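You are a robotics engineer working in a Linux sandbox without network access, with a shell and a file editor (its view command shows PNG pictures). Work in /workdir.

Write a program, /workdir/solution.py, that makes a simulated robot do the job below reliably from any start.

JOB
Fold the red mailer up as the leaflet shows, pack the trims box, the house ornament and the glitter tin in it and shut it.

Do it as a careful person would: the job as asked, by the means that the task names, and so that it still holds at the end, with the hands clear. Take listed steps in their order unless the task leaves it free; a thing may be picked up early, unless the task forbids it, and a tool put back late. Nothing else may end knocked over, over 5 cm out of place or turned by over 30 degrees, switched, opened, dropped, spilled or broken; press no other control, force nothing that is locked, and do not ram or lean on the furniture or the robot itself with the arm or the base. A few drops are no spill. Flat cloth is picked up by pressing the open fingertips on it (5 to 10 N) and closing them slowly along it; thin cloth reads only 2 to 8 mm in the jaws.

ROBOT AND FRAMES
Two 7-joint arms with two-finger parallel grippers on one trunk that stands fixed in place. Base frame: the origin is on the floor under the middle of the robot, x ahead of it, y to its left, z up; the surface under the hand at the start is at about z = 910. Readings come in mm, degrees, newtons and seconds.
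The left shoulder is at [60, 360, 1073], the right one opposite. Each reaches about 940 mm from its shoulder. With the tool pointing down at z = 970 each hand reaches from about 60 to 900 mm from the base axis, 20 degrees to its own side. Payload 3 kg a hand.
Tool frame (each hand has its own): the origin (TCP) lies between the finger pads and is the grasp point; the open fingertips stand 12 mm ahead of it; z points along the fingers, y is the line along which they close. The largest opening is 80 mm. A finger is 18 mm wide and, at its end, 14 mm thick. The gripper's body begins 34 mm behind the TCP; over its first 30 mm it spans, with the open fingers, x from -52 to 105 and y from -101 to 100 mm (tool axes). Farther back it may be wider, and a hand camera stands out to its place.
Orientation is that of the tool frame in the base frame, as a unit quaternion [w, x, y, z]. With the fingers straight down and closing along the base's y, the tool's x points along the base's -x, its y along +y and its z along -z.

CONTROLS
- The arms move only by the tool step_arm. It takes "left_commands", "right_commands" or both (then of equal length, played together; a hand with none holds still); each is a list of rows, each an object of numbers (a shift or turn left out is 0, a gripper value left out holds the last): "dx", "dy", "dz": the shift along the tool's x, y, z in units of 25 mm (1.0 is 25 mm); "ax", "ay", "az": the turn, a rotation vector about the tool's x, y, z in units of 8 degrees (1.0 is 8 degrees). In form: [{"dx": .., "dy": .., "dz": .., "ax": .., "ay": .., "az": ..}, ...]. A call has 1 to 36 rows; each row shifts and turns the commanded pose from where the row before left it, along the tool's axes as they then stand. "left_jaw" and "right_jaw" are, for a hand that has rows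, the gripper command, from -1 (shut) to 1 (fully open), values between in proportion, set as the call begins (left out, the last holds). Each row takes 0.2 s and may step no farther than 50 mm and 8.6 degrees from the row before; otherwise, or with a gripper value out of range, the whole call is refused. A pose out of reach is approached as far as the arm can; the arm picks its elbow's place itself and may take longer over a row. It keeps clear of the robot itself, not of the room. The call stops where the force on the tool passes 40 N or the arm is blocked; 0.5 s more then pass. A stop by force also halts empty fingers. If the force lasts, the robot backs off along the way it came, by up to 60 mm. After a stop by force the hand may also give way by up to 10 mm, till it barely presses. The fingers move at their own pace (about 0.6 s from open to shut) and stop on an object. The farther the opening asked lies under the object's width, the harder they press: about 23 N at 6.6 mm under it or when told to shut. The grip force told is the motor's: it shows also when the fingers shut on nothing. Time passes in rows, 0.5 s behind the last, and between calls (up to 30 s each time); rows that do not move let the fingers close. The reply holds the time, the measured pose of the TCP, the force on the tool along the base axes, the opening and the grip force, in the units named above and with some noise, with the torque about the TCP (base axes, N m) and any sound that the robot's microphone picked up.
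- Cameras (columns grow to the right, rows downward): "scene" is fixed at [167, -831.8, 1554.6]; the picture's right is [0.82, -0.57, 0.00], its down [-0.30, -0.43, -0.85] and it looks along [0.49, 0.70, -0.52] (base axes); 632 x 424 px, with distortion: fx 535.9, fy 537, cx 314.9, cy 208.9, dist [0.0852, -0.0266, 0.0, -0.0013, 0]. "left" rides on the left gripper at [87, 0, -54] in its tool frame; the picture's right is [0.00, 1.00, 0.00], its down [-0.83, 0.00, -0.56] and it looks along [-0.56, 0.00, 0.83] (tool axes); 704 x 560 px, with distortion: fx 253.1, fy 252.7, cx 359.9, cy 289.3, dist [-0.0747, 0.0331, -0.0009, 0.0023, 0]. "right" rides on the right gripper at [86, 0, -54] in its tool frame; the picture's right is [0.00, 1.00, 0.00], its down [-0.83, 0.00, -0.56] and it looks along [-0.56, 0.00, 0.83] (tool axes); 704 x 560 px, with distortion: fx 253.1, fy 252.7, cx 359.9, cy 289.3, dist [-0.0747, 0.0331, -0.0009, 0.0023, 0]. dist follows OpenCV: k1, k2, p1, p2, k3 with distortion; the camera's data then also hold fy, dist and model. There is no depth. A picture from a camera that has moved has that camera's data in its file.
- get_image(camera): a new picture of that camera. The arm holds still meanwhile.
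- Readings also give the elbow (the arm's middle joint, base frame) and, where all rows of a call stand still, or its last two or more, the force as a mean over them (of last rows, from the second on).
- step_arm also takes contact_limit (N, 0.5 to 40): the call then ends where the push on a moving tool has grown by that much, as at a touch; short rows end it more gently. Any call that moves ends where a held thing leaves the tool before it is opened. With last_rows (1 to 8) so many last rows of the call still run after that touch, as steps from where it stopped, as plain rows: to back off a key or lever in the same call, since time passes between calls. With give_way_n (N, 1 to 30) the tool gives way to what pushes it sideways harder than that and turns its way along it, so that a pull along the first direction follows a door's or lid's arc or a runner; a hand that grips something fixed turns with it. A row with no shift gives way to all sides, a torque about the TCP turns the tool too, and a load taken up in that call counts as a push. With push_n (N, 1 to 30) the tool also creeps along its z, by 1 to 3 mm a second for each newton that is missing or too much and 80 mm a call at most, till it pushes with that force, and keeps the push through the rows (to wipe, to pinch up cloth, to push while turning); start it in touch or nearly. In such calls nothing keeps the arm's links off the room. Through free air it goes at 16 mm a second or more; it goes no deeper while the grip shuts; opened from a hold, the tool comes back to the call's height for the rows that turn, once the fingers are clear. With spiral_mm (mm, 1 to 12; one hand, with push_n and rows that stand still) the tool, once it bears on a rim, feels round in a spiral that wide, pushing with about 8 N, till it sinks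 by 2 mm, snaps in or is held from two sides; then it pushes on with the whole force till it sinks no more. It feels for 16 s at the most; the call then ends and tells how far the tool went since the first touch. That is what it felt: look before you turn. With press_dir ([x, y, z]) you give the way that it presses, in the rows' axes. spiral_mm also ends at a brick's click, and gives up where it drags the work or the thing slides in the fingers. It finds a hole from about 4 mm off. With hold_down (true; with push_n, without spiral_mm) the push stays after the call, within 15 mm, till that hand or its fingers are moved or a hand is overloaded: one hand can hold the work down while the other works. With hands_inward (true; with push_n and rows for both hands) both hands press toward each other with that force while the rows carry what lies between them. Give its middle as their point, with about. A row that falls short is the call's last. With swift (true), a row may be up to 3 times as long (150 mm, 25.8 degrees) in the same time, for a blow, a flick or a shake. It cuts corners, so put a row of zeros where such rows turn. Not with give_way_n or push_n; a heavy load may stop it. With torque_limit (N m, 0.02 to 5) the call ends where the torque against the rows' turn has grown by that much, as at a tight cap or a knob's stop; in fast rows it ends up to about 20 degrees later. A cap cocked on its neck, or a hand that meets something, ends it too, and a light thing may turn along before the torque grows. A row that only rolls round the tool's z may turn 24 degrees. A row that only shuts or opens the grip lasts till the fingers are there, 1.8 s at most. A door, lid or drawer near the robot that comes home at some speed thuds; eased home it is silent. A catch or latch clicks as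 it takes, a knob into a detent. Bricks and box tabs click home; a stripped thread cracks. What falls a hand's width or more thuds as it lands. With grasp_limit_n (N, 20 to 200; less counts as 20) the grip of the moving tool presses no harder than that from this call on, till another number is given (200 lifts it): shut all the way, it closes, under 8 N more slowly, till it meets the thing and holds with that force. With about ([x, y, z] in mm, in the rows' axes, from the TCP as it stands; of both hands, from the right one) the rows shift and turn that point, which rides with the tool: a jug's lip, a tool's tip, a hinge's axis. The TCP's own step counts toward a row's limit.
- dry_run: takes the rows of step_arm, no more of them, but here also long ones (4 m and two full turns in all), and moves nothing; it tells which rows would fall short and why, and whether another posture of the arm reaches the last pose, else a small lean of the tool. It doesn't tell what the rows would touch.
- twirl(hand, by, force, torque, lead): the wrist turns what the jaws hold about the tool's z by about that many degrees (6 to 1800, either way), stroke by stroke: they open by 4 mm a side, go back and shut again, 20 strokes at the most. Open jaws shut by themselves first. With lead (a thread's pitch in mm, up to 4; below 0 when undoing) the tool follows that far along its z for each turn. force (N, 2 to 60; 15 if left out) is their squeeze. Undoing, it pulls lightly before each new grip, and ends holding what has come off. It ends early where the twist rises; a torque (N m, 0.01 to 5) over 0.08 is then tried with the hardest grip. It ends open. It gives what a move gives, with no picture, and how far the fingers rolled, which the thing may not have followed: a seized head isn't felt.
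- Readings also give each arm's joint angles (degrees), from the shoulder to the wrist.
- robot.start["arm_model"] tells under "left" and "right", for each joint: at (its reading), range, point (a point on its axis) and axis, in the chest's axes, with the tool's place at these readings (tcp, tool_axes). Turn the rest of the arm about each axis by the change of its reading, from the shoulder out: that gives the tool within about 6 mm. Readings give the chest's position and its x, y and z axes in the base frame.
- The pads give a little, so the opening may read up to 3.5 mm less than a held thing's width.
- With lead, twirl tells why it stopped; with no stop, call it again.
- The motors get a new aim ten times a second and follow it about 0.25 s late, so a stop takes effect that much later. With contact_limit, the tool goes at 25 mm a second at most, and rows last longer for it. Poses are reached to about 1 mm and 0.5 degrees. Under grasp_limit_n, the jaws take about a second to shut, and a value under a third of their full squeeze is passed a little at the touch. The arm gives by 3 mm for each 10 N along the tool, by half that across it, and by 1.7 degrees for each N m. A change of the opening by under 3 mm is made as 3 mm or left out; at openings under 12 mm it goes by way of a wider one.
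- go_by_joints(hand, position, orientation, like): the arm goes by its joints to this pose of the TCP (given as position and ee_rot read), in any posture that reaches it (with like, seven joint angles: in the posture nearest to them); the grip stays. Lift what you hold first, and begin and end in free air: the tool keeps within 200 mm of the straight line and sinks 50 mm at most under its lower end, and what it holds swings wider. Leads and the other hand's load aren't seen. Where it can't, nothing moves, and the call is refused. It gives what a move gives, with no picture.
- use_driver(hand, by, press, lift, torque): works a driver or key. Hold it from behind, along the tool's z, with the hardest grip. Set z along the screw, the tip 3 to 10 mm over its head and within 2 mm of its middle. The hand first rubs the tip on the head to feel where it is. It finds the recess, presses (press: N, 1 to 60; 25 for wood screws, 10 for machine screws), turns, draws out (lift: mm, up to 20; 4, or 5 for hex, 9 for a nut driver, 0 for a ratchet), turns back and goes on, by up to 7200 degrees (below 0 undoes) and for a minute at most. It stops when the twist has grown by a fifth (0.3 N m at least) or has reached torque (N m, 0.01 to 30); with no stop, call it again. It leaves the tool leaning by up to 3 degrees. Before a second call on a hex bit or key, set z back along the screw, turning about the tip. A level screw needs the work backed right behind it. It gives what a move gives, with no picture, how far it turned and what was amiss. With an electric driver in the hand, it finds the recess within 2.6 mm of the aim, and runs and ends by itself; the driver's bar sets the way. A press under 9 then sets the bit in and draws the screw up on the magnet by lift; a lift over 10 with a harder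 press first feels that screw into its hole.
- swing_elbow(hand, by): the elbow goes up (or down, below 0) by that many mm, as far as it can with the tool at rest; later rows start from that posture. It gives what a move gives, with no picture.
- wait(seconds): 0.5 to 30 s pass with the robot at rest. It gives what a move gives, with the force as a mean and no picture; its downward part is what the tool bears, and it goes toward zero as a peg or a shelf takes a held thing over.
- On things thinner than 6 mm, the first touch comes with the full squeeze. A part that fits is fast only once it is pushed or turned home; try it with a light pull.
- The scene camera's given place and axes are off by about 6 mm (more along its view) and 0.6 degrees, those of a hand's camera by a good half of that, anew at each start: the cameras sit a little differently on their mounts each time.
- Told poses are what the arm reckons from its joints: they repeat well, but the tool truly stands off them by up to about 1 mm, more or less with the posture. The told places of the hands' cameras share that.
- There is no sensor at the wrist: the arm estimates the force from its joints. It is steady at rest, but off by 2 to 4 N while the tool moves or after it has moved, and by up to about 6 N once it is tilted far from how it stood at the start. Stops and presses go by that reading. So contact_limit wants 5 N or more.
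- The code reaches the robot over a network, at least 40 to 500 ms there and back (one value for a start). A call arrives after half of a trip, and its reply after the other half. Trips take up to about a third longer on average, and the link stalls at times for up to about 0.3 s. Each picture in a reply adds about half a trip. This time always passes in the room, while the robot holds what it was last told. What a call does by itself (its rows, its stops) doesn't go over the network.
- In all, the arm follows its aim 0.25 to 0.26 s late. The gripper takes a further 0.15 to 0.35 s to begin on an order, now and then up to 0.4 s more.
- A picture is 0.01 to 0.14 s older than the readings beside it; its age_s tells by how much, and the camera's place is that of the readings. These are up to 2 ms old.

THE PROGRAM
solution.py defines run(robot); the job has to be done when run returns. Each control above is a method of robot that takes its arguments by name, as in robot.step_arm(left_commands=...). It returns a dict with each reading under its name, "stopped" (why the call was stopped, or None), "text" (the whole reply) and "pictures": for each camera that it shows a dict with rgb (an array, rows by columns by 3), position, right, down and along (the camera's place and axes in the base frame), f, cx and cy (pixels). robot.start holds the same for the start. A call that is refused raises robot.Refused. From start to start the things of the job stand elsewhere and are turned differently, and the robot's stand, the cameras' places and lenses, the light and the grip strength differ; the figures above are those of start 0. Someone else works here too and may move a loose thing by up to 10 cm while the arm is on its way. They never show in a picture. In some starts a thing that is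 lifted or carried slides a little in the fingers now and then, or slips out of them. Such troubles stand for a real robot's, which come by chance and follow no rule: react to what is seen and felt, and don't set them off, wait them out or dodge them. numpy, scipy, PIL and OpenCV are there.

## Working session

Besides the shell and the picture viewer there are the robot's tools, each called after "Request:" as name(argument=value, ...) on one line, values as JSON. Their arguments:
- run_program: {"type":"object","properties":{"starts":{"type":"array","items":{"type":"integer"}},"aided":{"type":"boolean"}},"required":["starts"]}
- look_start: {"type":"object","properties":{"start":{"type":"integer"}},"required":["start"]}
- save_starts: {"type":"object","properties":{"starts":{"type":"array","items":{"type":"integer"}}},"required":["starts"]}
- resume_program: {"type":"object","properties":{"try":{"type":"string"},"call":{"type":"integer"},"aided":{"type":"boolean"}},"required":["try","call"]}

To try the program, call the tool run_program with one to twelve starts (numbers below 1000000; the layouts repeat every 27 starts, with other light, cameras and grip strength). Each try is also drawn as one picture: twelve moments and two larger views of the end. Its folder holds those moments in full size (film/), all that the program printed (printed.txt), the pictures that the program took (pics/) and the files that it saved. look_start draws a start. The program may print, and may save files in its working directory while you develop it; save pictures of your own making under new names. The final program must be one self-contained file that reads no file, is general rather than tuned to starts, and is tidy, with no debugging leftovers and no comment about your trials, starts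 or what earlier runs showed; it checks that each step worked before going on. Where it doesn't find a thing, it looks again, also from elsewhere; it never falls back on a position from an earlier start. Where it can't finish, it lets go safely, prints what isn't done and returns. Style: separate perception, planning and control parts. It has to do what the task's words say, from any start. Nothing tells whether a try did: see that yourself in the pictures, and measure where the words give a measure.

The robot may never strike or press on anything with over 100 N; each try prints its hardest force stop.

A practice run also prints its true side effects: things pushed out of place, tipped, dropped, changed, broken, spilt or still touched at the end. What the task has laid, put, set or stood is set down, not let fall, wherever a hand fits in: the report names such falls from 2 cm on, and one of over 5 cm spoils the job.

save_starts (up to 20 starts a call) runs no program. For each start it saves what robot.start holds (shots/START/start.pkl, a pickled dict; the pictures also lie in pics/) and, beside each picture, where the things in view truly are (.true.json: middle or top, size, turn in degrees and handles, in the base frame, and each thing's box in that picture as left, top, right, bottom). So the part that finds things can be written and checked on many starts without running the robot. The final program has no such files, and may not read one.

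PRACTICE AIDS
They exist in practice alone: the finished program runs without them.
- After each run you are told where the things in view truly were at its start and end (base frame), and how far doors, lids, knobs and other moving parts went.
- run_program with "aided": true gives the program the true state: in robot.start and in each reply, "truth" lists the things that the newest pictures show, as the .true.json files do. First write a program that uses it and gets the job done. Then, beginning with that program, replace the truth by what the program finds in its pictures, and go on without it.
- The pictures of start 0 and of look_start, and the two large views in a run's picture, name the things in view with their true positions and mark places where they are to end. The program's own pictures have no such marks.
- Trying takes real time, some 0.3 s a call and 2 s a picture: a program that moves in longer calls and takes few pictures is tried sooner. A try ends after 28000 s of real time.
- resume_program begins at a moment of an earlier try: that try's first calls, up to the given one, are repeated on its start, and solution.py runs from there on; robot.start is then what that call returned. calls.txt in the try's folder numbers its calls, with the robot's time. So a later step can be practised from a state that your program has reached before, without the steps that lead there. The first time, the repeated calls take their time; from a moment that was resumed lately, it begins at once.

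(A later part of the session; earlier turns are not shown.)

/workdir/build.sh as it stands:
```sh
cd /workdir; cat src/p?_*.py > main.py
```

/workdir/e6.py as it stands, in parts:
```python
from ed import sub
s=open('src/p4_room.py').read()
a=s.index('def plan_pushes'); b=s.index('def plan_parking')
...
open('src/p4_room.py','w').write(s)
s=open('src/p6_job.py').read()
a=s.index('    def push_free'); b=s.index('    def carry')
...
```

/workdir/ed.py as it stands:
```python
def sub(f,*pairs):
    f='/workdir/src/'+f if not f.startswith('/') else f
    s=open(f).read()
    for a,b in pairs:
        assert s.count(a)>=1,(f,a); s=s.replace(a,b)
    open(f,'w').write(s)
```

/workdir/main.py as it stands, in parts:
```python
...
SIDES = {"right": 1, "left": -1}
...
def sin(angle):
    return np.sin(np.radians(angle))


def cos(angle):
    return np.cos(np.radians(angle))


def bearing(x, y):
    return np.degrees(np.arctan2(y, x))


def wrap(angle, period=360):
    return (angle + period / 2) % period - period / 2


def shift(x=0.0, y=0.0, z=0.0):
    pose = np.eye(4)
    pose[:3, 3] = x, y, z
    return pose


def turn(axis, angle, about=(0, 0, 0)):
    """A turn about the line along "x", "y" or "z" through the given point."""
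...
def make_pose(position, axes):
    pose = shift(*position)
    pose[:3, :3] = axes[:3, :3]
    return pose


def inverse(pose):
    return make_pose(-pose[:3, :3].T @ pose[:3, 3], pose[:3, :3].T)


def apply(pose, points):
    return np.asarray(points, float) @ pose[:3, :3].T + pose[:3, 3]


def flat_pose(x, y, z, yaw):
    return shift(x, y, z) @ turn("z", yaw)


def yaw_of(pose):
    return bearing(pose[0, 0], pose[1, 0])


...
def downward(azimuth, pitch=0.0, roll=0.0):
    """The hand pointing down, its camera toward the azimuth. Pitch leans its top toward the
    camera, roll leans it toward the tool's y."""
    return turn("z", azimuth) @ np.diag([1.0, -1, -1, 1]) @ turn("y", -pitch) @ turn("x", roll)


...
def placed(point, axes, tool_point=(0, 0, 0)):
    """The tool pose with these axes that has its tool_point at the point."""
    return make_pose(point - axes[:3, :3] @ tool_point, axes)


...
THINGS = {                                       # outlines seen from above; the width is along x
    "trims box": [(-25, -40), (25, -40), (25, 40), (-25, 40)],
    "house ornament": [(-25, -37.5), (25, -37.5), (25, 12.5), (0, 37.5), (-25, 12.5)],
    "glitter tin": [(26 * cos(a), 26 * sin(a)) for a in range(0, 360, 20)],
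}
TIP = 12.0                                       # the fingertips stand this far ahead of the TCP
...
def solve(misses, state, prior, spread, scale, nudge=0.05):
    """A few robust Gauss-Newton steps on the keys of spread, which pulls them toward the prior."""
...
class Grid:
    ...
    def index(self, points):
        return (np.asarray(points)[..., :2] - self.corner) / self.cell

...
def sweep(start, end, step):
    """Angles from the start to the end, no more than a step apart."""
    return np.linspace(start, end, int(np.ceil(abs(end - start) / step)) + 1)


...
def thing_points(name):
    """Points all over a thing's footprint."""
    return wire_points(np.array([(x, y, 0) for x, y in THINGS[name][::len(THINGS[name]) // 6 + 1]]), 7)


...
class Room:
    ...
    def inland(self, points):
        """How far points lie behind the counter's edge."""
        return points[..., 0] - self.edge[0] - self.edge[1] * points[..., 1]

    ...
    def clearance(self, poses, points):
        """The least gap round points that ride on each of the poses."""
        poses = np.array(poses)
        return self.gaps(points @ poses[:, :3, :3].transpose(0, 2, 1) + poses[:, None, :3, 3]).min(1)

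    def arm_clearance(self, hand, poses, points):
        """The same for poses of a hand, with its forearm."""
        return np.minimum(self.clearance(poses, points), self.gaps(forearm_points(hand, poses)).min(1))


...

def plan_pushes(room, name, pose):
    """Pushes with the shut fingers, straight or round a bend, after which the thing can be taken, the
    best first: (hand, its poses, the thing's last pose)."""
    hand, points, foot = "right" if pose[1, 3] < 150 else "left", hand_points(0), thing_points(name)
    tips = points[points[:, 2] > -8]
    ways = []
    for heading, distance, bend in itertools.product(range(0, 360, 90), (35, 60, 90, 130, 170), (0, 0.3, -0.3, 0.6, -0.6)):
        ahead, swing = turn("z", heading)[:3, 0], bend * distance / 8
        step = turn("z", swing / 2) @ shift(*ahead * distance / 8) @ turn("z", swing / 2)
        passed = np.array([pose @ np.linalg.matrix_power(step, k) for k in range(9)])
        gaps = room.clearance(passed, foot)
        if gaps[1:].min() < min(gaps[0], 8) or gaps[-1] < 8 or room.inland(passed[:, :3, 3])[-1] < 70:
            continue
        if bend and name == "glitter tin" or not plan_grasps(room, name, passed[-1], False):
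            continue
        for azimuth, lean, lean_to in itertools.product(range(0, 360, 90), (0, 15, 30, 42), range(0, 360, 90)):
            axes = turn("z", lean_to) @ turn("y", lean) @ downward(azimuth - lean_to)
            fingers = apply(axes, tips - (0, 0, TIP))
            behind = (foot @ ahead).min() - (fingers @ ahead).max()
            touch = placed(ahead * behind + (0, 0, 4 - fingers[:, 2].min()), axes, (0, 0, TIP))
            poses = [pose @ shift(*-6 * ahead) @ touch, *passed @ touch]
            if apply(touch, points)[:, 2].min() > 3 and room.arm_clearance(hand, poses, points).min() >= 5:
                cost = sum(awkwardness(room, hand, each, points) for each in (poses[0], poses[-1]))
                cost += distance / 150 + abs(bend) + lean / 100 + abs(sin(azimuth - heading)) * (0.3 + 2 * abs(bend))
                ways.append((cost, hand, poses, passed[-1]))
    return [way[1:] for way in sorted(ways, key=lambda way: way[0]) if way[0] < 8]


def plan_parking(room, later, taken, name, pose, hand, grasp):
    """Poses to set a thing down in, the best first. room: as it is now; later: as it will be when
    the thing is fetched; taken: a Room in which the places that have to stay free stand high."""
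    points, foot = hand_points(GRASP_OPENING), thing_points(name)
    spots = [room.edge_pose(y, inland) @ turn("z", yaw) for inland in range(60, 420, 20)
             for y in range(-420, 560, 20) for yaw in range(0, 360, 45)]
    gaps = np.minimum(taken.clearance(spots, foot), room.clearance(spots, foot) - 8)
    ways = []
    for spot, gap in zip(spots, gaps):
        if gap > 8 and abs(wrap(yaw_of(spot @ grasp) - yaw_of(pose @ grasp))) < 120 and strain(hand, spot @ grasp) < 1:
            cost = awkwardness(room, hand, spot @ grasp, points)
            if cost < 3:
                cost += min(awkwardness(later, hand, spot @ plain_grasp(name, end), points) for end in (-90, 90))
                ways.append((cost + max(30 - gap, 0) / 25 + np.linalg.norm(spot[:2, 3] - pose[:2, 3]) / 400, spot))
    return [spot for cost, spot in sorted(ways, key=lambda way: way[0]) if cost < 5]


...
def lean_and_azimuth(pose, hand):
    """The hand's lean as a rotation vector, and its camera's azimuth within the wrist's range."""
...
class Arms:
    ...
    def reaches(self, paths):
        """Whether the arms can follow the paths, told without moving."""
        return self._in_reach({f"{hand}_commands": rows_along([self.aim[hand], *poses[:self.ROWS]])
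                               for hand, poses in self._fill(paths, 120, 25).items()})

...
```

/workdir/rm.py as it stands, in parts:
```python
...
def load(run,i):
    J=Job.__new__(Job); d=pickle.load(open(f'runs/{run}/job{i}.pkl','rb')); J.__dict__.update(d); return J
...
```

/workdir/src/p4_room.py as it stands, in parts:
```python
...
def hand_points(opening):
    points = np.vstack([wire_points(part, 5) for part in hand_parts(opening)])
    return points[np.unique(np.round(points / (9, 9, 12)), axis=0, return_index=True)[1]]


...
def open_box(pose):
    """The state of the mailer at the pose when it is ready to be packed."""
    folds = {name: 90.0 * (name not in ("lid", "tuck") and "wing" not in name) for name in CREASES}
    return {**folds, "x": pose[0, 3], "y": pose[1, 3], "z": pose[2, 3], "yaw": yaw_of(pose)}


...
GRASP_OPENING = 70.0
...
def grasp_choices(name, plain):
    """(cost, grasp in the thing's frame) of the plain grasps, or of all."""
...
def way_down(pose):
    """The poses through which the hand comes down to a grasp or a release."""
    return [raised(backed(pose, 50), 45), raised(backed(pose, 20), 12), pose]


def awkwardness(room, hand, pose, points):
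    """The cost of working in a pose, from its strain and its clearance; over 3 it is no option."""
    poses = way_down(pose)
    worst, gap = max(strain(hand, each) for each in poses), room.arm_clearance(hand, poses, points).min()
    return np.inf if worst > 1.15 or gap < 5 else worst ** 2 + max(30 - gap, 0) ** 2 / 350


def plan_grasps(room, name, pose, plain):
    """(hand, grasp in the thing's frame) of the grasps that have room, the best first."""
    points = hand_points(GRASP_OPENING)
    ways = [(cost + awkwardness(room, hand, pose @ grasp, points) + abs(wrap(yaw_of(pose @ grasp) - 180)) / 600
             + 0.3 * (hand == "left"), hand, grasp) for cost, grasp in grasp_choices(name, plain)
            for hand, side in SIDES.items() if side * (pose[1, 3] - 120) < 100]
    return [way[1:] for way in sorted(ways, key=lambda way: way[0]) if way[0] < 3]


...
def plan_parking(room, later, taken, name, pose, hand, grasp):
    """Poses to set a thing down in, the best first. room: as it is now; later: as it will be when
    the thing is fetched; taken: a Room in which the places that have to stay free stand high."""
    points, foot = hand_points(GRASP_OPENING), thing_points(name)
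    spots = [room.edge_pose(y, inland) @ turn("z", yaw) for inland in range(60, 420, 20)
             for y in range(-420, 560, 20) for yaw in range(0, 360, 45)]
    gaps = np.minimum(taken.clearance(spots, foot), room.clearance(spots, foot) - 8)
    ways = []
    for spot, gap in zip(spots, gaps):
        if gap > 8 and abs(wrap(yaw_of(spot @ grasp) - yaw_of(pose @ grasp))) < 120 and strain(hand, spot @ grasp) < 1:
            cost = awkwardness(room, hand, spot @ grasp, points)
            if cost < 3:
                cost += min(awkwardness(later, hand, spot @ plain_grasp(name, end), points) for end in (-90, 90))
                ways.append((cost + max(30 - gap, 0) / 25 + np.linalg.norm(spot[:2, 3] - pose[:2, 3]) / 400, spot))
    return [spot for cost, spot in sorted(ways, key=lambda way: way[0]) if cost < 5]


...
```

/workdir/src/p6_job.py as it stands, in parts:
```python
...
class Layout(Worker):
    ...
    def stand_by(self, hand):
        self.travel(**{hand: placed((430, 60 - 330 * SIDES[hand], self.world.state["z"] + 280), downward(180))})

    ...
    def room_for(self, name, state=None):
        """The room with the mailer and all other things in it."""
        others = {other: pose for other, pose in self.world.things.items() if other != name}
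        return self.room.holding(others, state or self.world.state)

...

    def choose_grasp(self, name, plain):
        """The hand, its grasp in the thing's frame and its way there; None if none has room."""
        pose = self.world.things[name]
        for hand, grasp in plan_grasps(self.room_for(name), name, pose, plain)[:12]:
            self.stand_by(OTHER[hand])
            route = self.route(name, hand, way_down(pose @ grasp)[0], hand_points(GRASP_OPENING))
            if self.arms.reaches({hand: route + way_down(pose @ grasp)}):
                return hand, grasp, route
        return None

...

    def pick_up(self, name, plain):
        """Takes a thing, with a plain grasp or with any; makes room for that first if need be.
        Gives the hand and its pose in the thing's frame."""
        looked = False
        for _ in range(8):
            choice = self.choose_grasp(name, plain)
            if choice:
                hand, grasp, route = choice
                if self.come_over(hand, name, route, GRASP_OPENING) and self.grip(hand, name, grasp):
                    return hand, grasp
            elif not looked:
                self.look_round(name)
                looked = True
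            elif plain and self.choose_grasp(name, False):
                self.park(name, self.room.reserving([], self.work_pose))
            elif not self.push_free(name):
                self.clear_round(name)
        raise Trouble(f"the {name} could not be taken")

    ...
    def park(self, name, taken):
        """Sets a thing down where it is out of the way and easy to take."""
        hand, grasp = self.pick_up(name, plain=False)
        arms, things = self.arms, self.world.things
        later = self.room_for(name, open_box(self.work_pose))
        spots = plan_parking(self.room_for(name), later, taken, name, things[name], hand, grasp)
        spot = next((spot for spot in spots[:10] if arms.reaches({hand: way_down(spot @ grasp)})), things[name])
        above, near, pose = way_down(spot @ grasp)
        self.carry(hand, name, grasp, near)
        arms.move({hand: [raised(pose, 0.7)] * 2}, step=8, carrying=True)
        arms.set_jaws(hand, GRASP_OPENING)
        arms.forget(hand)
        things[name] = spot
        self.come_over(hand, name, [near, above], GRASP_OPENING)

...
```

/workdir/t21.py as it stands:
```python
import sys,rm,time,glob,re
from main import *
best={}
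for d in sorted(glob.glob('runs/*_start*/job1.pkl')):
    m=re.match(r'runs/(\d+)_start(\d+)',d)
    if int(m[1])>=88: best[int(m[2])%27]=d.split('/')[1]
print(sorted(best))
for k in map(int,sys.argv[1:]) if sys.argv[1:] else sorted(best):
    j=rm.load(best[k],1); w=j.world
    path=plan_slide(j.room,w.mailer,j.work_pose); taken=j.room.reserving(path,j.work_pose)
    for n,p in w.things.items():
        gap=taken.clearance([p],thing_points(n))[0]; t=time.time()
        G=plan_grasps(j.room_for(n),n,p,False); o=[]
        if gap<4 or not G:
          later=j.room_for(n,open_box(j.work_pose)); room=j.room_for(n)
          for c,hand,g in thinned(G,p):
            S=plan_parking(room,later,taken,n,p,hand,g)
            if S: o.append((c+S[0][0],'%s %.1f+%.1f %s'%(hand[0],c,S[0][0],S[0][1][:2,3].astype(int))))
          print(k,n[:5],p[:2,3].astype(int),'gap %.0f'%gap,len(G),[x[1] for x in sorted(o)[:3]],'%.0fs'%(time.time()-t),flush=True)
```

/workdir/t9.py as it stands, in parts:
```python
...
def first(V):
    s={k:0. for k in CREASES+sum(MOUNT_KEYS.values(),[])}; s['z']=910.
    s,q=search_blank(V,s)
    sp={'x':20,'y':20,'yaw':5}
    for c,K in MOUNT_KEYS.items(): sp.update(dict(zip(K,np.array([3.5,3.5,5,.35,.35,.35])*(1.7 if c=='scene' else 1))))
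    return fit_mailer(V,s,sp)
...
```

```bash
cd /workdir && cat ed.py && python - <<'E'
import ed
ed.sub('p4_room.py',
('''def plan_grasps(room, name, pose, plain):
    """(hand, grasp in the thing's frame) of the grasps that have room, the best first."""
    points = hand_points(GRASP_OPENING)
    ways = [(cost + awkwardness(room, hand, pose @ grasp, points) + abs(wrap(yaw_of(pose @ grasp) - 180)) / 600
             + 0.3 * (hand == "left"), hand, grasp) for cost, grasp in grasp_choices(name, plain)
            for hand, side in SIDES.items() if side * (pose[1, 3] - 120) < 100]
    return [way[1:] for way in sorted(ways, key=lambda way: way[0]) if way[0] < 3]
''','''def ranked(ways, most):
    """Of ways (cost, ...), those that cost less than that, the cheapest first."""
    return sorted((way for way in ways if way[0] < most), key=lambda way: way[0])


def plan_grasps(room, name, pose, plain):
    """(cost, hand, grasp in the thing's frame) of the grasps that have room."""
    points = hand_points(GRASP_OPENING)
    return ranked([(cost + awkwardness(room, hand, pose @ grasp, points) + abs(wrap(yaw_of(pose @ grasp) - 180)) / 600
                    + max(side * (pose[1, 3] - 120) + 60, 0) / 250, hand, grasp)
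                   for cost, grasp in grasp_choices(name, plain)
                   for hand, side in SIDES.items() if side * (pose[1, 3] - 70) < (170 if plain else 260)], 3.5)


def thinned(grasps, pose):
    """The best grasp of each hand from each side."""
    best = {}
    for cost, hand, grasp in grasps:
        best.setdefault((hand, round(yaw_of(pose @ grasp) / 60) % 6), (cost, hand, grasp))
    return list(best.values())
'''),
('''    """Poses to set a thing down in, the best first. room: as it is now; later: as it will be when
    the thing is fetched; taken: a Room in which the places that have to stay free stand high."""''',
'''    """(cost, pose) of the places to set a thing down in. room: as it is now; later: as it will be
    when the thing is fetched; taken: a Room in which the places that have to stay free stand high."""'''),
('''    return [spot for cost, spot in sorted(ways, key=lambda way: way[0]) if cost < 5]
''','''    return ranked(ways, 5)
'''))
ed.sub('p6_job.py',
('''    def choose_grasp(self, name, plain):
        """The hand, its grasp in the thing's frame and its way there; None if none has room."""
        pose = self.world.things[name]
        for hand, grasp in plan_grasps(self.room_for(name), name, pose, plain)[:12]:
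''','''    def choose_grasp(self, name, plain, sequel=None):
        """The hand, its grasp in the thing's frame and its way there; None if none has room.
        sequel(hand, grasp): the ranked ways to go on from a grasp."""
        pose = self.world.things[name]
        grasps = plan_grasps(self.room_for(name), name, pose, plain)
        if sequel:
            grasps = ranked([(cost + way[0], hand, grasp) for cost, hand, grasp in thinned(grasps, pose)
                             for way in sequel(hand, grasp)[:1]], np.inf)
        for _, hand, grasp in grasps[:12]:
'''),
('''    def pick_up(self, name, plain):''','''    def pick_up(self, name, plain, sequel=None):'''),
('''            choice = self.choose_grasp(name, plain)
''','''            choice = self.choose_grasp(name, plain, sequel)
'''),
('''        hand, grasp = self.pick_up(name, plain=False)
        arms, things = self.arms, self.world.things
        later = self.room_for(name, open_box(self.work_pose))
        spots = plan_parking(self.room_for(name), later, taken, name, things[name], hand, grasp)
        spot = next((spot for spot in spots[:10] if arms.reaches({hand: way_down(spot @ grasp)})), things[name])
''','''        arms, things = self.arms, self.world.things

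        def spots(hand, grasp):
            later = self.room_for(name, open_box(self.work_pose))
            return plan_parking(self.room_for(name), later, taken, name, things[name], hand, grasp)

        hand, grasp = self.pick_up(name, False, spots)
        spot = next((spot for _, spot in spots(hand, grasp)[:10] if arms.reaches({hand: way_down(spot @ grasp)})),
                    things[name])
'''),
('''placed((430, 60 - 330 * SIDES[hand], self.world.state["z"] + 280)''','''placed((430, 10 - 380 * SIDES[hand], self.world.state["z"] + 280)'''))
E
bash build.sh; python t21.py
```

```text
def sub(f,*pairs):
    f='/workdir/src/'+f if not f.startswith('/') else f
    s=open(f).read()
    for a,b in pairs:
        assert s.count(a)>=1,(f,a); s=s.replace(a,b)
    open(f,'w').write(s)
[0, 1, 2, 3, 4, 5, 6, 7, 8, 9, 10, 11, 12, 13, 14, 15, 16, 17, 18, 19, 20, 22, 24]
0 house [481 -76] gap 0 169 ['l 1.2+1.2 [668 380]', 'l 2.9+1.2 [668 380]', 'r 0.2+5.0 [ 785 -100]'] 4s
5 trims [ 745 -134] gap 0 76 ['r 0.1+0.9 [ 737 -180]', 'r 0.5+0.9 [ 737 -200]', 'r 1.5+0.9 [ 737 -200]'] 4s
5 house [ 533 -138] gap 0 141 ['r 0.2+0.5 [ 537 -200]', 'l 1.4+0.4 [ 517 -200]', 'r 1.1+0.9 [ 537 -180]'] 4s
6 trims [ 734 -156] gap 0 16 ['r 1.4+1.8 [ 716 -180]', 'r 2.3+1.9 [ 716 -180]', 'l 2.8+1.7 [776 380]'] 3s
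6 house [ 607 -184] gap 0 81 ['r 0.3+0.9 [ 536 -200]', 'r 1.0+0.7 [ 536 -200]', 'r 1.0+1.1 [ 536 -200]'] 5s
7 trims [ 624 -200] gap 0 101 ['r 0.0+0.2 [ 677 -220]', 'r 0.3+0.2 [ 677 -220]'] 2s
7 glitt [ 798 -135] gap 0 63 ['r 0.3+0.7 [ 737 -200]', 'r 0.9+0.4 [ 737 -200]', 'r 0.7+0.9 [ 737 -200]'] 7s
10 trims [ 772 -149] gap 86 0 [] 0s
11 glitt [479  36] gap 0 512 ['r 0.0+0.8 [657 -80]', 'r 0.1+0.8 [657 -80]', 'r 0.2+0.7 [657 -80]'] 8s
13 trims [ 807 -212] gap 66 0 [] 0s
15 glitt [ 771 -132] gap 0 152 ['r 0.3+1.9 [ 756 -160]', 'r 0.5+1.8 [ 756 -160]', 'r 0.7+1.7 [ 776 -160]'] 4s
16 house [ 514 -195] gap 0 110 ['r 0.1+0.6 [ 486 -260]', 'r 0.3+0.6 [ 506 -260]', 'r 0.7+0.5 [ 486 -260]'] 2s
17 glitt [ 638 -142] gap 0 339 ['r 0.1+0.9 [ 666 -200]', 'r 0.2+0.8 [ 706 -200]', 'r 0.3+1.1 [ 666 -200]'] 8s
19 glitt [600 -99] gap 0 424 ['r 0.1+0.7 [ 636 -160]', 'r 0.2+0.7 [ 616 -140]', 'r 0.3+0.8 [ 616 -140]'] 7s
20 house [504 -90] gap 0 153 ['r 0.2+0.4 [ 516 -160]', 'r 0.8+0.5 [ 516 -160]', 'l 1.2+0.3 [ 516 -180]'] 6s
22 trims [ 728 -215] gap 0 49 ['r 0.0+0.2 [ 716 -300]', 'r 1.7+0.6 [ 696 -280]'] 1s
24 glitt [672 -56] gap 0 361 ['r 0.0+1.6 [ 706 -140]', 'r 0.2+1.4 [ 706 -140]', 'r 0.1+1.6 [ 706 -140]'] 10s
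```

```bash
cd /workdir && sed -i 's/(170 if plain else 260)\], 3.5)/(170 if plain else 260)], 3)/' src/p4_room.py && bash build.sh; grep "== " runs/100_start13/log.txt | head -30; cat src/p3_things.py
```

```text
== 0 find the mailer and the things call 0 t=0
== 1 lay the blank out call 13 t=14
== 2 raise the front wall call 33 t=51
== 3 raise the back wall call 75 t=121
== 4 fold the left ears in call 156 t=256
== 5 fold the right ears in call 219 t=335
== 6 roll the right wall in call 266 t=396
== 7 roll the left wall in call 340 t=504
== 8 pack the trims box call 400 t=595
== TROUBLE #408 there is no room to take the trims box
== TROUBLE #426 there is no room to take the trims box
== TROUBLE #445 there is no room to take the trims box
== TROUBLE #463 there is no room to take the trims box
== TROUBLE #482 there is no room to take the trims box
== FAILED pack the trims box


def top_colours(name, x, y):
    """How a thing that lies on the dark counter looks from above, at these places on it."""
    white = (225, 225, 225)
    if name == "trims box":
        layers = [(True, (55, 105, 65)), ((y > -10) & (np.abs(x) < (32 - y) * 0.345), white),
                  ((np.abs(x) < 19) & (np.abs(y + 24.5) < 4), (105, 145, 115))]
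    elif name == "house ornament":
        column, row = np.abs(np.abs(x) - 13.7) < 7, np.abs(wrap(y - 3, 28.3)) < 7
        layers = [(True, (70, 70, 75)), (column | row, (125, 125, 125)), (column & row, white),
                  ((np.abs(x) < 5.5) & (y < -12), (150, 55, 60)),
                  ((np.abs(x) < 5.5) & (np.abs(y - 8) < 5.5), (215, 185, 100))]
    else:
        radius, angle = np.hypot(x, y), np.abs(wrap(bearing(x, y), 60))
        out, aside = radius * cos(angle), radius * sin(angle)
        twigs = (aside < 4) & ((np.abs(out - aside - 9) < 1) | (np.abs(out - aside - 13) < 0.7))
        layers = [(True, (55, 85, 160)), ((radius < 18) & ((aside < 0.9) | twigs), white)]
    colours = np.full((*x.shape, 3), 50, np.float32)
    for where, colour in layers:
        colours[where & (depth_in(THINGS[name], x, y) > 0)] = colour
    return colours


def depth_in(outline, x, y):
    """How far places lie inside a convex, counter-clockwise outline."""
    outline = np.array(outline, float)
    sides = np.roll(outline, -1, 0) - outline
    sides /= np.linalg.norm(sides, axis=1, keepdims=True)
    return np.min([dx * (y - b) - dy * (x - a) for (a, b), (dx, dy) in zip(outline, sides)], 0)


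def features(rgb):
    """Brightness and, weighted more, two colour differences."""
    return (rgb @ np.array([[0.33, 1.5, -0.5], [0.33, -1.5, -0.5], [0.33, 0, 1]])).astype(np.float32)


def detail(view, points, state):
    """How many pixels of the view a square mm of a level face at the points fills."""
    to_eye = view.pose(state)[:3, 3] - points
    return view.focal.prod() * np.maximum(to_eye[..., 2], 0) / np.linalg.norm(to_eye, axis=-1) ** 3


def search_things(views, state, names, grid, z):
    """Looks for the things' tops at that height. Gives the likeliest poses of each thing's foot."""
    points, blend, weights = grid.points(z), 0, 1e-9
    for view in views:
        pixels = view.project(points, state)
        weight = (sample(view.shown, pixels) * detail(view, points, state) ** 2)[..., None]
        blend, weights = blend + weight * sample(view.rgb, pixels), weights + weight
    seen = cv2.GaussianBlur(features(blend / weights), (0, 0), 2 / grid.cell)
    patch = Grid((-16 * grid.cell, 17 * grid.cell), (-16 * grid.cell, 17 * grid.cell), grid.cell)
    found = {}
    for name in names:
        yaws, scores = np.arange(0, 60 if name == "glitter tin" else 360, 12), []
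        for yaw in yaws:
            x, y, _ = np.moveaxis(apply(turn("z", -yaw), patch.points(0)), -1, 0)
            pattern = cv2.GaussianBlur(features(top_colours(name, x, y)), (0, 0), 2 / grid.cell)
            mask = np.float32(depth_in(THINGS[name], x, y) > -7)
            pattern = (pattern - pattern[mask > 0].mean(0)) * mask[..., None]
            sums, squares = (cv2.filter2D(image, -1, mask) for image in (seen, seen ** 2))
            spread = np.sqrt(np.maximum(squares - sums ** 2 / mask.sum(), 0).sum(-1) + 100 * mask.sum())
            match = sum(cv2.filter2D(seen[..., k], -1, pattern[..., k]) for k in range(3))
            scores.append(match / spread / np.linalg.norm(pattern))
        best = np.max(scores, 0)
        peaks = np.argwhere(best == ndimage.maximum_filter(best, int(30 / grid.cell)))
        peaks = peaks[np.argsort(-best[tuple(peaks.T)])[:3]]
        found[name] = [flat_pose(*grid.place(peak), z - THING_HEIGHT,
                                 yaws[np.argmax([score[tuple(peak)] for score in scores])]) for peak in peaks]
    return found


def fit_thing(views, state, name, pose, spread=(10, 10, 0, 0, 0, 15)):
    """Fits a thing's pose to the views, as freely as the spread (three shifts, three turns) says.
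    Gives the pose and how well its top matches, from 0 to 1."""
    grid = Grid((-42, 42.1), (-42, 42.1), 0.5)
    inside = depth_in(THINGS[name], grid.x, grid.y)[::3, ::3] > 2
    points = grid.points(THING_HEIGHT)[::3, ::3][inside]
    pattern = cv2.GaussianBlur(features(top_colours(name, grid.x, grid.y)), (0, 0), 2.4)[::3, ::3][inside]

    def standard(values, use):
        """Without the even slope that glare adds, and of unit spread."""
        ramps = points[use] / 20
        values = values - ramps @ np.linalg.lstsq(ramps, values, rcond=None)[0]
        return values.ravel() / np.sqrt((values ** 2).sum(1).mean() + 25)

    def moved(change):
        values = [change.get(k, 0.0) for k in range(6)]
        return pose @ make_pose(values[:3], Rotation.from_rotvec(values[3:], True).as_matrix())

    def pairs(change):
        for view, use in usable:
            pixels = view.project(apply(moved(change), points[use]), state)
            yield standard(features(sample(view.rgb, pixels)), use), standard(pattern[use], use)

    def misses(change):
        return np.concatenate([seen - wanted for seen, wanted in pairs(change)])

    usable = [(view, sample(view.shown, view.project(apply(pose, points), state)) > 0.99) for view in views]
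    usable = [(view, use) for view, use in usable if use.mean() > 0.5]
    sharpness = [detail(view, pose[:3, 3], state) * use.mean() ** 4 for view, use in usable]
    usable = [pair for pair, sharp in zip(usable, sharpness) if sharp > max(sharpness) / 3]
    if not usable:
        return pose, 0.0
    spread = {k: value for k, value in enumerate(spread) if value}
    change = prior = dict.fromkeys(spread, 0.0)
    for _ in range(9):
        change, _ = solve(misses, change, prior, spread, 1.5, nudge=0.4)
    return moved(change), max(np.corrcoef(*pair)[0, 1] for pair in pairs(change))


def bare_counter(view, state):
    """Which pixels have the colour of the counter round the mailer, and which are also smooth."""
    ring = apply(mailer_pose(state), [(280 * cos(a), 70 + 260 * sin(a), 0) for a in range(0, 360, 3)])
    ring = view.project(ring, state)
    colours = sample(view.rgb, ring)[sample(view.shown, ring) > 0.99]
    if len(colours) < 15:
        return np.zeros((2, *view.shown.shape), np.float32)
    level = colours.mean(1)
    relative = (view.rgb + 10) / (np.median(colours[level <= np.percentile(level, 70)], 0) + 10)
    plain = (relative.max(-1) < 1.9) & (np.ptp(relative, axis=-1) < 0.22 * relative.mean(-1))
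    shade = np.log(relative.mean(-1))
    rough = np.abs(cv2.GaussianBlur(shade, (0, 0), 0.8) - cv2.GaussianBlur(shade, (0, 0), 3))
    smooth = cv2.GaussianBlur(rough, (0, 0), 3) < 0.02
    return np.float32([plain * view.shown, (plain & smooth) * view.shown])


def find_counter_edge(views, state):
    """The counter's front edge as (x at y = 0, x per y), or None. Seen from over the counter it is
    a long line of change, with bare counter behind it, that keeps its place from view to view."""
    grid = Grid((200, 760), (-400, 520), 2.0)
    slopes = np.arange(-0.06, 0.061, 0.003)
    lines = 0
    for view in views:
        pixels = grid.pixels(view, state["z"], state)
        colours = np.log(cv2.GaussianBlur(sample(view.rgb, pixels), (7, 1), 0) + 15)
        change = np.minimum(np.linalg.norm(np.gradient(colours, axis=0), axis=-1), 0.2)
        blank = cv2.dilate(sample(view.red, pixels), np.ones((9, 9))) > 0.5
        plain = sample(bare_counter(view, state)[0], pixels)
        foreign = sample(view.shown, pixels) * (1 - plain) * ~blank
        behind = np.roll(cv2.blur(plain, (1, 9)), -8, 0) * (1 - np.roll(cv2.blur(foreign, (1, 61)), -34, 0)) ** 2
        change *= (sample(view.shown, pixels) > 0.99) & ~blank & (grid.x < view.pose(state)[0, 3] - 10)
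        change *= behind * np.minimum(detail(view, grid.points(state["z"]), state), 0.5)
        shears = [np.array([[1, 0, 0], [k, 1, k * grid.corner[1] / grid.cell]]) for k in slopes]
        sums = np.array([cv2.warpAffine(change, shear, change.shape[::-1],
                                        flags=cv2.WARP_INVERSE_MAP + cv2.INTER_LINEAR).sum(1) for shear in shears])
        lines = lines + np.sqrt(np.maximum(sums - ndimage.median_filter(sums, (1, 15)), 0) + 0.5) - np.sqrt(0.5)
    k, row = np.unravel_index(lines[:, 2:-2].argmax(), lines[:, 2:-2].shape)
    peak = lines[k, row:row + 5]
    if peak.max() < 2:
        return None
    return grid.corner[0] + grid.cell * np.average(row + np.arange(5), weights=peak ** 2), slopes[k]


MAP = Grid((300, 1204), (-700, 700), 4.0)
LEVELS = np.array([3, 12, 24, 40, 60, 85, 110, 150, 200, 260])


def carve_heights(views, state):
    """How high something may stand on each cell of the MAP: all that no view sees through to bare
    counter."""
    grid = Grid((302, 1200), (-698, 700), 2 * MAP.cell)
    points = np.array([grid.points(state["z"] + level) for level in LEVELS])
    open_ground, free = np.zeros(grid.x.shape, bool), np.zeros(points.shape[:-1], bool)
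    for view in views:
        plain, smooth = bare_counter(view, state)
        pixels = view.project(points, state)
        open_ground |= sample(cv2.erode(plain, np.ones((3, 3))), pixels[0]) > 0.99
        free |= sample(smooth, pixels) > 0.99
    open_ground |= ndimage.binary_dilation(grid.cover(blank_outlines(mailer_pose(state))))
    heights = np.concatenate([[0], LEVELS[1:], [500]])[np.cumprod(~free, 0).sum(0)]
    return np.where(ndimage.binary_dilation(~open_ground), heights, 0.0).repeat(2, 0).repeat(2, 1)
```

```bash
cd /workdir && sed -n 1,222p src/p1_model.py | grep -v '^\s*$' | sed -n 1,200p
```

```text
"""Fold a roll-end mailer, pack three things in it and shut it, with two arms.
Lengths are in mm, angles in degrees, poses are 4 x 4 matrices. The mailer's frame has its origin
under the middle of the base panel, with u (x) to the right, v (y) toward the lid and z up.
The parts of this file: models, perception, planning, control and the job's steps.
"""
import itertools
import re
from functools import partial
import cv2
import numpy as np
from scipy import ndimage
from scipy.spatial.transform import Rotation
SIDES = {"right": 1, "left": -1}
class Trouble(Exception):
    """A step did not go as planned."""
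# =================================================================================================
# Models: poses, the mailer, the things and the hand
# =================================================================================================
def sin(angle):
    return np.sin(np.radians(angle))
def cos(angle):
    return np.cos(np.radians(angle))
def bearing(x, y):
    return np.degrees(np.arctan2(y, x))
def wrap(angle, period=360):
    return (angle + period / 2) % period - period / 2
def shift(x=0.0, y=0.0, z=0.0):
    pose = np.eye(4)
    pose[:3, 3] = x, y, z
    return pose
def turn(axis, angle, about=(0, 0, 0)):
    """A turn about the line along "x", "y" or "z" through the given point."""
    i, j = {"x": (1, 2), "y": (2, 0), "z": (0, 1)}[axis]
    pose = np.eye(4)
    pose[i, i] = pose[j, j] = cos(angle)
    pose[j, i], pose[i, j] = sin(angle), -sin(angle)
    pose[:3, 3] = about - pose[:3, :3] @ about
    return pose
def make_pose(position, axes):
    pose = shift(*position)
    pose[:3, :3] = axes[:3, :3]
    return pose
def inverse(pose):
    return make_pose(-pose[:3, :3].T @ pose[:3, 3], pose[:3, :3].T)
def apply(pose, points):
    return np.asarray(points, float) @ pose[:3, :3].T + pose[:3, 3]
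def flat_pose(x, y, z, yaw):
    return shift(x, y, z) @ turn("z", yaw)
def yaw_of(pose):
    return bearing(pose[0, 0], pose[1, 0])
def mirrored(pose, side):
    """A tool pose written for the mailer's right side (1), on the given side."""
    return np.diag([side, 1.0, 1, 1]) @ pose @ np.diag([1.0, side, 1, 1])
def downward(azimuth, pitch=0.0, roll=0.0):
    """The hand pointing down, its camera toward the azimuth. Pitch leans its top toward the
    camera, roll leans it toward the tool's y."""
    return turn("z", azimuth) @ np.diag([1.0, -1, -1, 1]) @ turn("y", -pitch) @ turn("x", roll)
def pointing(z, x):
    """The hand with its fingers along z and its camera toward x."""
    return make_pose((0, 0, 0), np.column_stack([x, np.cross(z, x), z]))
def placed(point, axes, tool_point=(0, 0, 0)):
    """The tool pose with these axes that has its tool_point at the point."""
    return make_pose(point - axes[:3, :3] @ tool_point, axes)
def backed(pose, distance):
    return pose @ shift(z=-distance)
def raised(pose, height):
    return shift(z=height) @ pose
CARD = 3.0                                       # thickness; the creases lie in its middle
FRONT_V, BACK_V, LID_V, TUCK_V = -54.1, 54.1, 122.1, 226.0
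EAR_U, WING_U, OUTER_U, TOP_U, INNER_U, END_U = 94.9, 86.7, 98.3, 166.2, 173.1, 238.5
FRONT_HEIGHT = 67.3
def blank_panels():
    """name: (parent, the crease's axis, its place, its sense, outline) of the flat blank."""
    def strip(u, v0, v1):
        return [(-u, v0), (u, v0), (u, v1), (-u, v1)]
    panels = {
        "base": (None, "x", 0, 0, strip(OUTER_U, FRONT_V, BACK_V)),
        "front": ("base", "x", FRONT_V, -1, strip(EAR_U, FRONT_V - FRONT_HEIGHT, FRONT_V)),
        "back": ("base", "x", BACK_V, 1, strip(EAR_U, BACK_V, LID_V)),
        "lid": ("back", "x", LID_V, 1, strip(WING_U, LID_V, TUCK_V)),
        "tuck": ("lid", "x", TUCK_V, 1, [(-82, TUCK_V), (82, TUCK_V), (82, 270), (76, 281),
                                         (65, 286.6), (-65, 286.6), (-76, 281), (-82, 270)]),
    }
    ear = [(EAR_U, 57), (144.3, 57), (144.3, 103.7), (118, 118.2), (EAR_U, 119.3)]
    flaps = {
        "front ear": ("front", EAR_U, [(u, -v) for u, v in ear]),
        "back ear": ("back", EAR_U, ear),
        "wing": ("lid", WING_U, [(WING_U, 123), (105, 127.6), (123, 140), (136, 153.5), (145.3, 168.5),
                                 (145.3, 198), (WING_U, 219.3)]),
        "outer": ("base", OUTER_U, [(OUTER_U, -55.4), (TOP_U, -55.4), (TOP_U, 55.4),
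                                    (OUTER_U, 55.4)]),
        "top": ("outer", TOP_U, [(TOP_U, -51.4), (INNER_U, -51.4), (INNER_U, 51.4), (TOP_U, 51.4)]),
        "inner": ("top", INNER_U, [(INNER_U, -51.4), (END_U, -47.9), (END_U, 47.9), (INNER_U, 51.4)]),
    }
    for (side, sign), (name, (parent, u, outline)) in itertools.product(SIDES.items(), flaps.items()):
        parent = f"{side} {parent}" if parent in flaps else parent
        panels[f"{side} {name}"] = (parent, "y", sign * u, -sign, [(sign * a, b) for a, b in outline])
    return panels
PANELS = blank_panels()
CREASES = list(PANELS)[1:]
def hangs_on(panel, crease):
    return panel is not None and (panel == crease or hangs_on(PANELS[panel][0], crease))
BEYOND = {crease: np.array([hangs_on(panel, crease) for panel in PANELS]) for crease in CREASES}
def rolled_side(side):
    """The angles of that side's creases once its wall is rolled in."""
    return {f"{side} {name}": 89.5 for name in ("outer", "top", "inner", "front ear", "back ear")}
def crease_turn(name, angle):
    """How a panel moves against its parent when its crease is folded by the angle."""
    _, axis, place, sense, _ = PANELS[name]
    about = (0, place, CARD / 2) if axis == "x" else (place, 0, CARD / 2)
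    return turn(axis, sense * angle, about)
def mailer_pose(state):
    return flat_pose(state["x"], state["y"], state["z"], state["yaw"])
def panel_poses(state):
    """The poses of all panels, from a state that holds x, y, z, yaw and the creases' angles."""
    poses = {"base": mailer_pose(state)}
    for name in CREASES:
        poses[name] = poses[PANELS[name][0]] @ crease_turn(name, state[name])
    return np.array(list(poses.values()))
THING_HEIGHT = 18.0
THINGS = {                                       # outlines seen from above; the width is along x
    "trims box": [(-25, -40), (25, -40), (25, 40), (-25, 40)],
    "house ornament": [(-25, -37.5), (25, -37.5), (25, 12.5), (0, 37.5), (-25, 12.5)],
    "glitter tin": [(26 * cos(a), 26 * sin(a)) for a in range(0, 360, 20)],
}
TIP = 12.0                                       # the fingertips stand this far ahead of the TCP
FINGER = 14.0                                    # a fingertip's thickness
HALF_FINGER = 9.0                                # half of its width
OPEN = 80.0
WRIST = 220.0                                    # the wrist lies this far behind the TCP
def corners(xs, ys, zs):
    return list(itertools.product(xs, ys, zs))
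def hand_parts(opening):
    """The gripper as convex parts, each given by its corners in the tool frame."""
    parts = [
        corners((-19, 19), (-101, 101), (-34,)) + corners((-26, 26), (-98, 98), (-100,)),
        corners((-34, 34), (-90, 90), (-105, -150)),
        corners((-52, -26), (-17, 17), (-45, -82)),
        [(x, y, z) for x, z in ((78, -61), (96, -48), (110, -69), (91, -83)) for y in (-14, 14)],
        [(x, y, z) for x, z in ((26, -90), (26, -102), (82, -66), (86, -78)) for y in (-6, 6)],
        [(45 * cos(a), 45 * sin(a), z) for a in range(0, 360, 45) for z in (-105, -WRIST - 50)],
    ]
    for s in (1, -1):
        pad, back = s * opening / 2, s * (opening / 2 + FINGER)
        waist = corners((-HALF_FINGER, HALF_FINGER), (pad, back), (-8,))
        parts.append(waist + corners((-HALF_FINGER, HALF_FINGER), (pad, back), (TIP,)))
        parts.append(waist + corners((-10.5, 10.5), (pad + 2 * s, back + 12 * s), (-34,)))
    return [np.array(part, float) for part in parts]
def wire_points(part, count):
    """Points on the lines between all the corners of a convex part."""
    first, second = np.triu_indices(len(part), 1)
    share = np.linspace(0, 1, count)[:, None, None]
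    return (part[first] * share + part[second] * (1 - share)).reshape(-1, 3)
```

```bash
cd /workdir && cat src/p3_world.py
```

```text
class World:
    """What is known of the mailer, the things and the cameras' mounts."""

    MOUNT_SPREAD = {key: size * (1.7 if camera == "scene" else 1) for camera, keys in MOUNT_KEYS.items()
                    for key, size in zip(keys, (3.5, 3.5, 4.5, 0.35, 0.35, 0.35))}

    def __init__(self, z):
        self.state = {**dict.fromkeys([*CREASES, *self.MOUNT_SPREAD, "x", "y", "yaw"], 0.0), "z": z}
        self.things = {}                         # name: the pose of its foot
        self.packed = {}                         # name: that pose in the mailer's frame
        self.locked = set()                      # creases that can't move any more

    @property
    def mailer(self):
        return mailer_pose(self.state)

    def expect(self, pose):
        self.accept({**self.state, "x": pose[0, 3], "y": pose[1, 3], "yaw": yaw_of(pose)})

    def calibrate(self, views, freedom=1.0):
        """Fits the cameras' mounts together with the flat blank. Tells whether all agrees."""
        spread = {key: size * freedom for key, size in self.MOUNT_SPREAD.items()}
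        self.state, share = fit_mailer(views, self.state, {"x": 20, "y": 20, "yaw": 5, **spread})
        return share > 0.7

    def accept(self, state):
        self.state = state
        self.things.update({name: self.mailer @ pose for name, pose in self.packed.items()})

    def track(self, views, moved, suspects):
        """The mailer's state and the share of its rims found. moved: crease: the angle it should now
        have; suspects: the creases that may stand at any angle."""
        fits = []
        for prior in ({**self.state, **moved}, self.state)[:1 + bool(moved)]:
            fits.append(self._measure_folds(views, *self.locate(views, prior, moved), suspects))
            if fits[-1][1] > 0.78:
                break
        return max(fits, key=lambda fit: fit[1])

    def locate(self, views, prior, moved=()):
        """The mailer's state, near the prior one or shifted, and the share of its rims found."""
        fit = self._fit(views, prior, moved)
        if fit[1] < 0.75:
            overlap, state = Overlap(views), prior
            for step, count in ((24, 11), (8, 5)):
                offsets = np.array(sorted(np.arange(-5, 6) * step, key=abs)[:count])
                state = overlap.scan(state, x=state["x"] + offsets, y=state["y"] + offsets)
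                state = overlap.scan(state, yaw=state["yaw"] + offsets / 4)
            other = self._fit(views, state, moved)
            if other[1] > fit[1] + 0.05:
                return other
        return fit

    def _fit(self, views, prior, moved):
        spread = {name: 8 if name in moved else 2 for name in CREASES if name not in self.locked}
        return fit_mailer(views, prior, {"x": 8, "y": 8, "yaw": 4, **spread})

    def _measure_folds(self, views, state, share, suspects):
        """Tries every angle for the creases whose panels don't clearly show where the state has them."""
        overlap, angles, changed = Overlap(views), np.arange(-15.0, 127, 3), []
        expected, found = rim_support(views, state)
        for name in suspects:
            if name in self.locked or found @ BEYOND[name] > 0.65 * expected @ BEYOND[name] + 2:
                continue
            options = [{**state, name: angle} for angle in (state[name], *angles)]
            supports = [rim_support(views, option) for option in options]
            scores = np.array([np.dot((-0.45, 1), support).sum() + overlap(option) / 10
                               for support, option in zip(supports, options)])
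            best = scores.argmax()
            if scores[best] > scores[0] + 3.5 and supports[best][1] @ BEYOND[name] > 4:
                state, (expected, found) = options[best], supports[best]
                changed.append(name)
        return self._fit(views, state, changed) if changed else (state, share)

    def find_things(self, views, names, height=0.0):
        """Searches the counter for things. Gives the names of those that were not found."""
        grid, z = Grid((350, 1020), (-600, 600), 3.0), self.state["z"] + height + THING_HEIGHT
        missing = []
        for name, guesses in search_things(views, self.state, names, grid, z).items():
            pose, match = max((fit_thing(views, self.state, name, guess) for guess in guesses), key=lambda fit: fit[1])
            if match > GOOD_MATCH[name]:
                self.things[name] = pose
            else:
                missing.append(name)
        return missing

    def track_thing(self, views, name):
        """Tells whether the thing was found again, at its last place or elsewhere."""
        pose, match = fit_thing(views, self.state, name, self.things[name])
        if match > GOOD_MATCH[name] - 0.25 * (displacement(name, pose, self.things[name]) < 6):
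            self.things[name] = pose
            return True
        return not self.find_things(views, [name])


def displacement(name, a, b):
    """How far a thing's outline lies apart in two poses."""
    outline = [(0, 0, 0)] if name == "glitter tin" else [(x, y, 0) for x, y in THINGS[name]]
    return np.linalg.norm(apply(a, outline) - apply(b, outline), axis=1).max()


GOOD_MATCH = {"trims box": 0.82, "house ornament": 0.82, "glitter tin": 0.66}
```

```bash
cd /workdir && python - <<'E'
import re
s=open('src/p4_room.py').read()
a=s.index('def plan_pushes'); b=s.index('def plan_parking')
s=s[:a]+'''def pushed(name, finger, way, count, radius=10.0):
    """The poses that a thing takes, in the frame it first had, as a round fingertip comes from a
    place along a way, 1 mm at a time. It slides and turns as friction on the counter has it."""
    outline = np.array(THINGS[name], float)
    rim = np.linspace(outline, np.roll(outline, 1, 0), 161).reshape(-1, 2)
    poses = [np.eye(4)]
    for distance in range(1, count):
        here = apply(inverse(poses[-1]), finger + way * distance)[:2]
        contact = rim[np.linalg.norm(rim - here, axis=1).argmin()]
        gap, normal = np.linalg.norm(contact - here), bearing(*(contact - here))
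        lever = np.array([-contact[1], contact[0]]) / 25
        mobility = np.eye(2) + np.outer(lever, lever)
        sticking = bearing(*np.linalg.solve(mobility, (way @ poses[-1][:3, :3])[:2]))
        force = turn("z", normal + np.clip(wrap(sticking - normal), -20, 20))[:2, 0]
        force *= max(radius - gap, 0) / ((cos(normal), sin(normal)) @ mobility @ force)
        poses.append(poses[-1] @ flat_pose(*force, 0, np.degrees(lever @ force / 25)))
    return np.array(poses)


def pushing_hands(way):
    """(cost, pose) of shut hands whose fingers reach to the origin along the way, just off the counter."""
    points = hand_points(0)
    for azimuth, lean, lean_to in itertools.product(range(0, 360, 90), (0, 15, 30, 42), range(0, 360, 90)):
        axes = turn("z", bearing(*way[:2]) + lean_to) @ turn("y", lean) @ downward(azimuth - lean_to)
        fingers = apply(axes, points[points[:, 2] > -5])
        pose = make_pose(-way * (fingers @ way).max() + (0, 0, 4 - fingers[:, 2].min()), axes)
        pose = shift(*-np.cross(way, (0, 0, 1)) * (apply(pose, (0, 0, TIP)) @ np.cross(way, (0, 0, 1)))) @ pose
        if (lean or not lean_to) and apply(pose, points[points[:, 2] < -30])[:, 2].min() > 3 + 19 * (lean_to == 0):
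            yield lean / 100 + 0.2 * abs(cos(azimuth)), pose


def plan_pushes(room, name, pose):
    """(cost, hand, its first and last pose, the thing's last pose) of straight pushes with the shut
    fingers that shove or turn a thing so that it can be taken."""
    hand, points, foot = "right" if pose[1, 3] < 150 else "left", hand_points(0), thing_points(name)
    ways = []
    for face, slant, offset in itertools.product(range(0, 360, 90), (0, -20, 20), (0, -0.7, 0.7)):
        normal, across, way = (turn("z", face + angle)[:3, 0] for angle in (0, 90, slant))
        start = normal * ((foot @ normal).min() - 6) + across * offset * (foot @ across).max()
        passed = pose @ pushed(name, start - 10 * way, way, 171)
        gaps = room.clearance(passed, foot)
        hands = ranked([(cost + awkwardness(room, hand, pose @ shift(*start) @ touch, points), touch)
                        for cost, touch in pushing_hands(way)], 3.5)
        for distance in (35, 60, 90, 130, 170):
            end = passed[distance]
            if gaps[:distance].min() < min(gaps[0], 8) or gaps[distance] < 8 or room.inland(end[:3, 3]) < 70:
                break
            strokes = [(cost, [pose @ shift(*start + way * k) @ touch for k in sweep(0, distance, 15)])
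                       for cost, touch in hands]
            strokes = ranked([(cost + awkwardness(room, hand, poses[-1], points), poses) for cost, poses in strokes
                              if room.arm_clearance(hand, poses, points).min() >= 5], 6)
            for (cost, poses), grasp in itertools.product(strokes[:2], plan_grasps(room, name, end, False)[:1]):
                ways.append((cost + grasp[0] + distance / 150 + abs(offset) + abs(slant) / 50, hand, poses, end))
    return ranked(ways, 9)


'''+s[b:]
s=s.replace('''            for (cost, poses), grasp in itertools.product(strokes[:2], plan_grasps(room, name, end, False)[:1]):
                ways.append((cost + grasp[0] + distance / 150 + abs(offset) + abs(slant) / 50, hand, poses, end))
''','''            for grasp_cost, *_ in plan_grasps(room, name, end, False)[:1] if strokes else ():
                ways += [(cost + grasp_cost + distance / 150 + abs(offset) + abs(slant) / 50, hand, poses, end)
                         for cost, poses in strokes[:2]]
''')
open('src/p4_room.py','w').write(s)
E
bash build.sh; grep -n "^def sweep" -A4 main.py; cat > t20.py <<'E'
import sys,rm,time
from main import *
n='trims box'
for run,i,pop in (('100_start13',8,0),('100_start13',8,1),('100_start13',1,0)):
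    j=rm.load(run,i)
    if pop: j.world.things.pop('glitter tin')
    room=j.room_for(n); P=j.world.things[n]; t=time.time()
    W=plan_pushes(room,n,P); print(run,i,pop,len(W),time.time()-t)
    for c,h,poses,end in W[:8]: print('%.1f'%c,poses[0][:3,3],poses[-1][:3,3],lean_and_azimuth(poses[0],h),end[:2,3],int(yaw_of(end)))
E
python t20.py
```

```text
802:def sweep(start, end, step):
803-    """Angles from the start to the end, no more than a step apart."""
804-    return np.linspace(start, end, int(np.ceil(abs(end - start) / step)) + 1)
805-
806-
100_start13 8 0 2 3.4228599071502686
6.5 [ 796.9 -149.5  928.9] [ 755.9 -229.7  928.9] (array([-13.7, -26.7,  -0. ]), np.float64(-207.08398859490592)) [ 813.6 -248. ] 51
6.7 [ 799.4 -150.9  927.9] [ 758.5 -231.   927.9] (array([ -6.8, -13.4,  -0. ]), np.float64(-207.08398859490586)) [ 813.6 -248. ] 51
100_start13 8 1 6 3.4584922790527344
4.1 [ 795.1 -148.6  928.9] [ 767.7 -202.   928.9] (array([-19.1, -37.4,  -0. ]), np.float64(-27.08398859490589)) [ 811.4 -242.9] 37
4.1 [ 796.9 -149.5  928.9] [ 769.5 -203.   928.9] (array([-13.7, -26.7,  -0. ]), np.float64(-207.08398859490592)) [ 811.4 -242.9] 37
4.7 [ 796.9 -149.5  928.9] [ 755.9 -229.7  928.9] (array([-13.7, -26.7,  -0. ]), np.float64(-207.08398859490592)) [ 813.6 -248. ] 51
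5.1 [ 799.4 -150.9  927.9] [ 758.5 -231.   927.9] (array([ -6.8, -13.4,  -0. ]), np.float64(-207.08398859490586)) [ 813.6 -248. ] 51
5.2 [ 814.2 -151.7  928.9] [ 773.3 -231.8  928.9] (array([-13.7, -26.7,  -0. ]), np.float64(-207.08398859490592)) [ 802.4 -281.2] 34
5.4 [ 812.4 -150.8  928.9] [ 771.4 -230.9  928.9] (array([-19.1, -37.4,  -0. ]), np.float64(-27.08398859490589)) [ 802.4 -281.2] 34
100_start13 1 0 2 3.45749568939209
6.5 [ 796.9 -149.5  928.9] [ 755.9 -229.7  928.9] (array([-13.7, -26.7,  -0. ]), np.float64(-207.08398859490592)) [ 813.6 -248. ] 51
6.7 [ 799.4 -150.9  927.9] [ 758.5 -231.   927.9] (array([ -6.8, -13.4,  -0. ]), np.float64(-207.08398859490586)) [ 813.6 -248. ] 51
```

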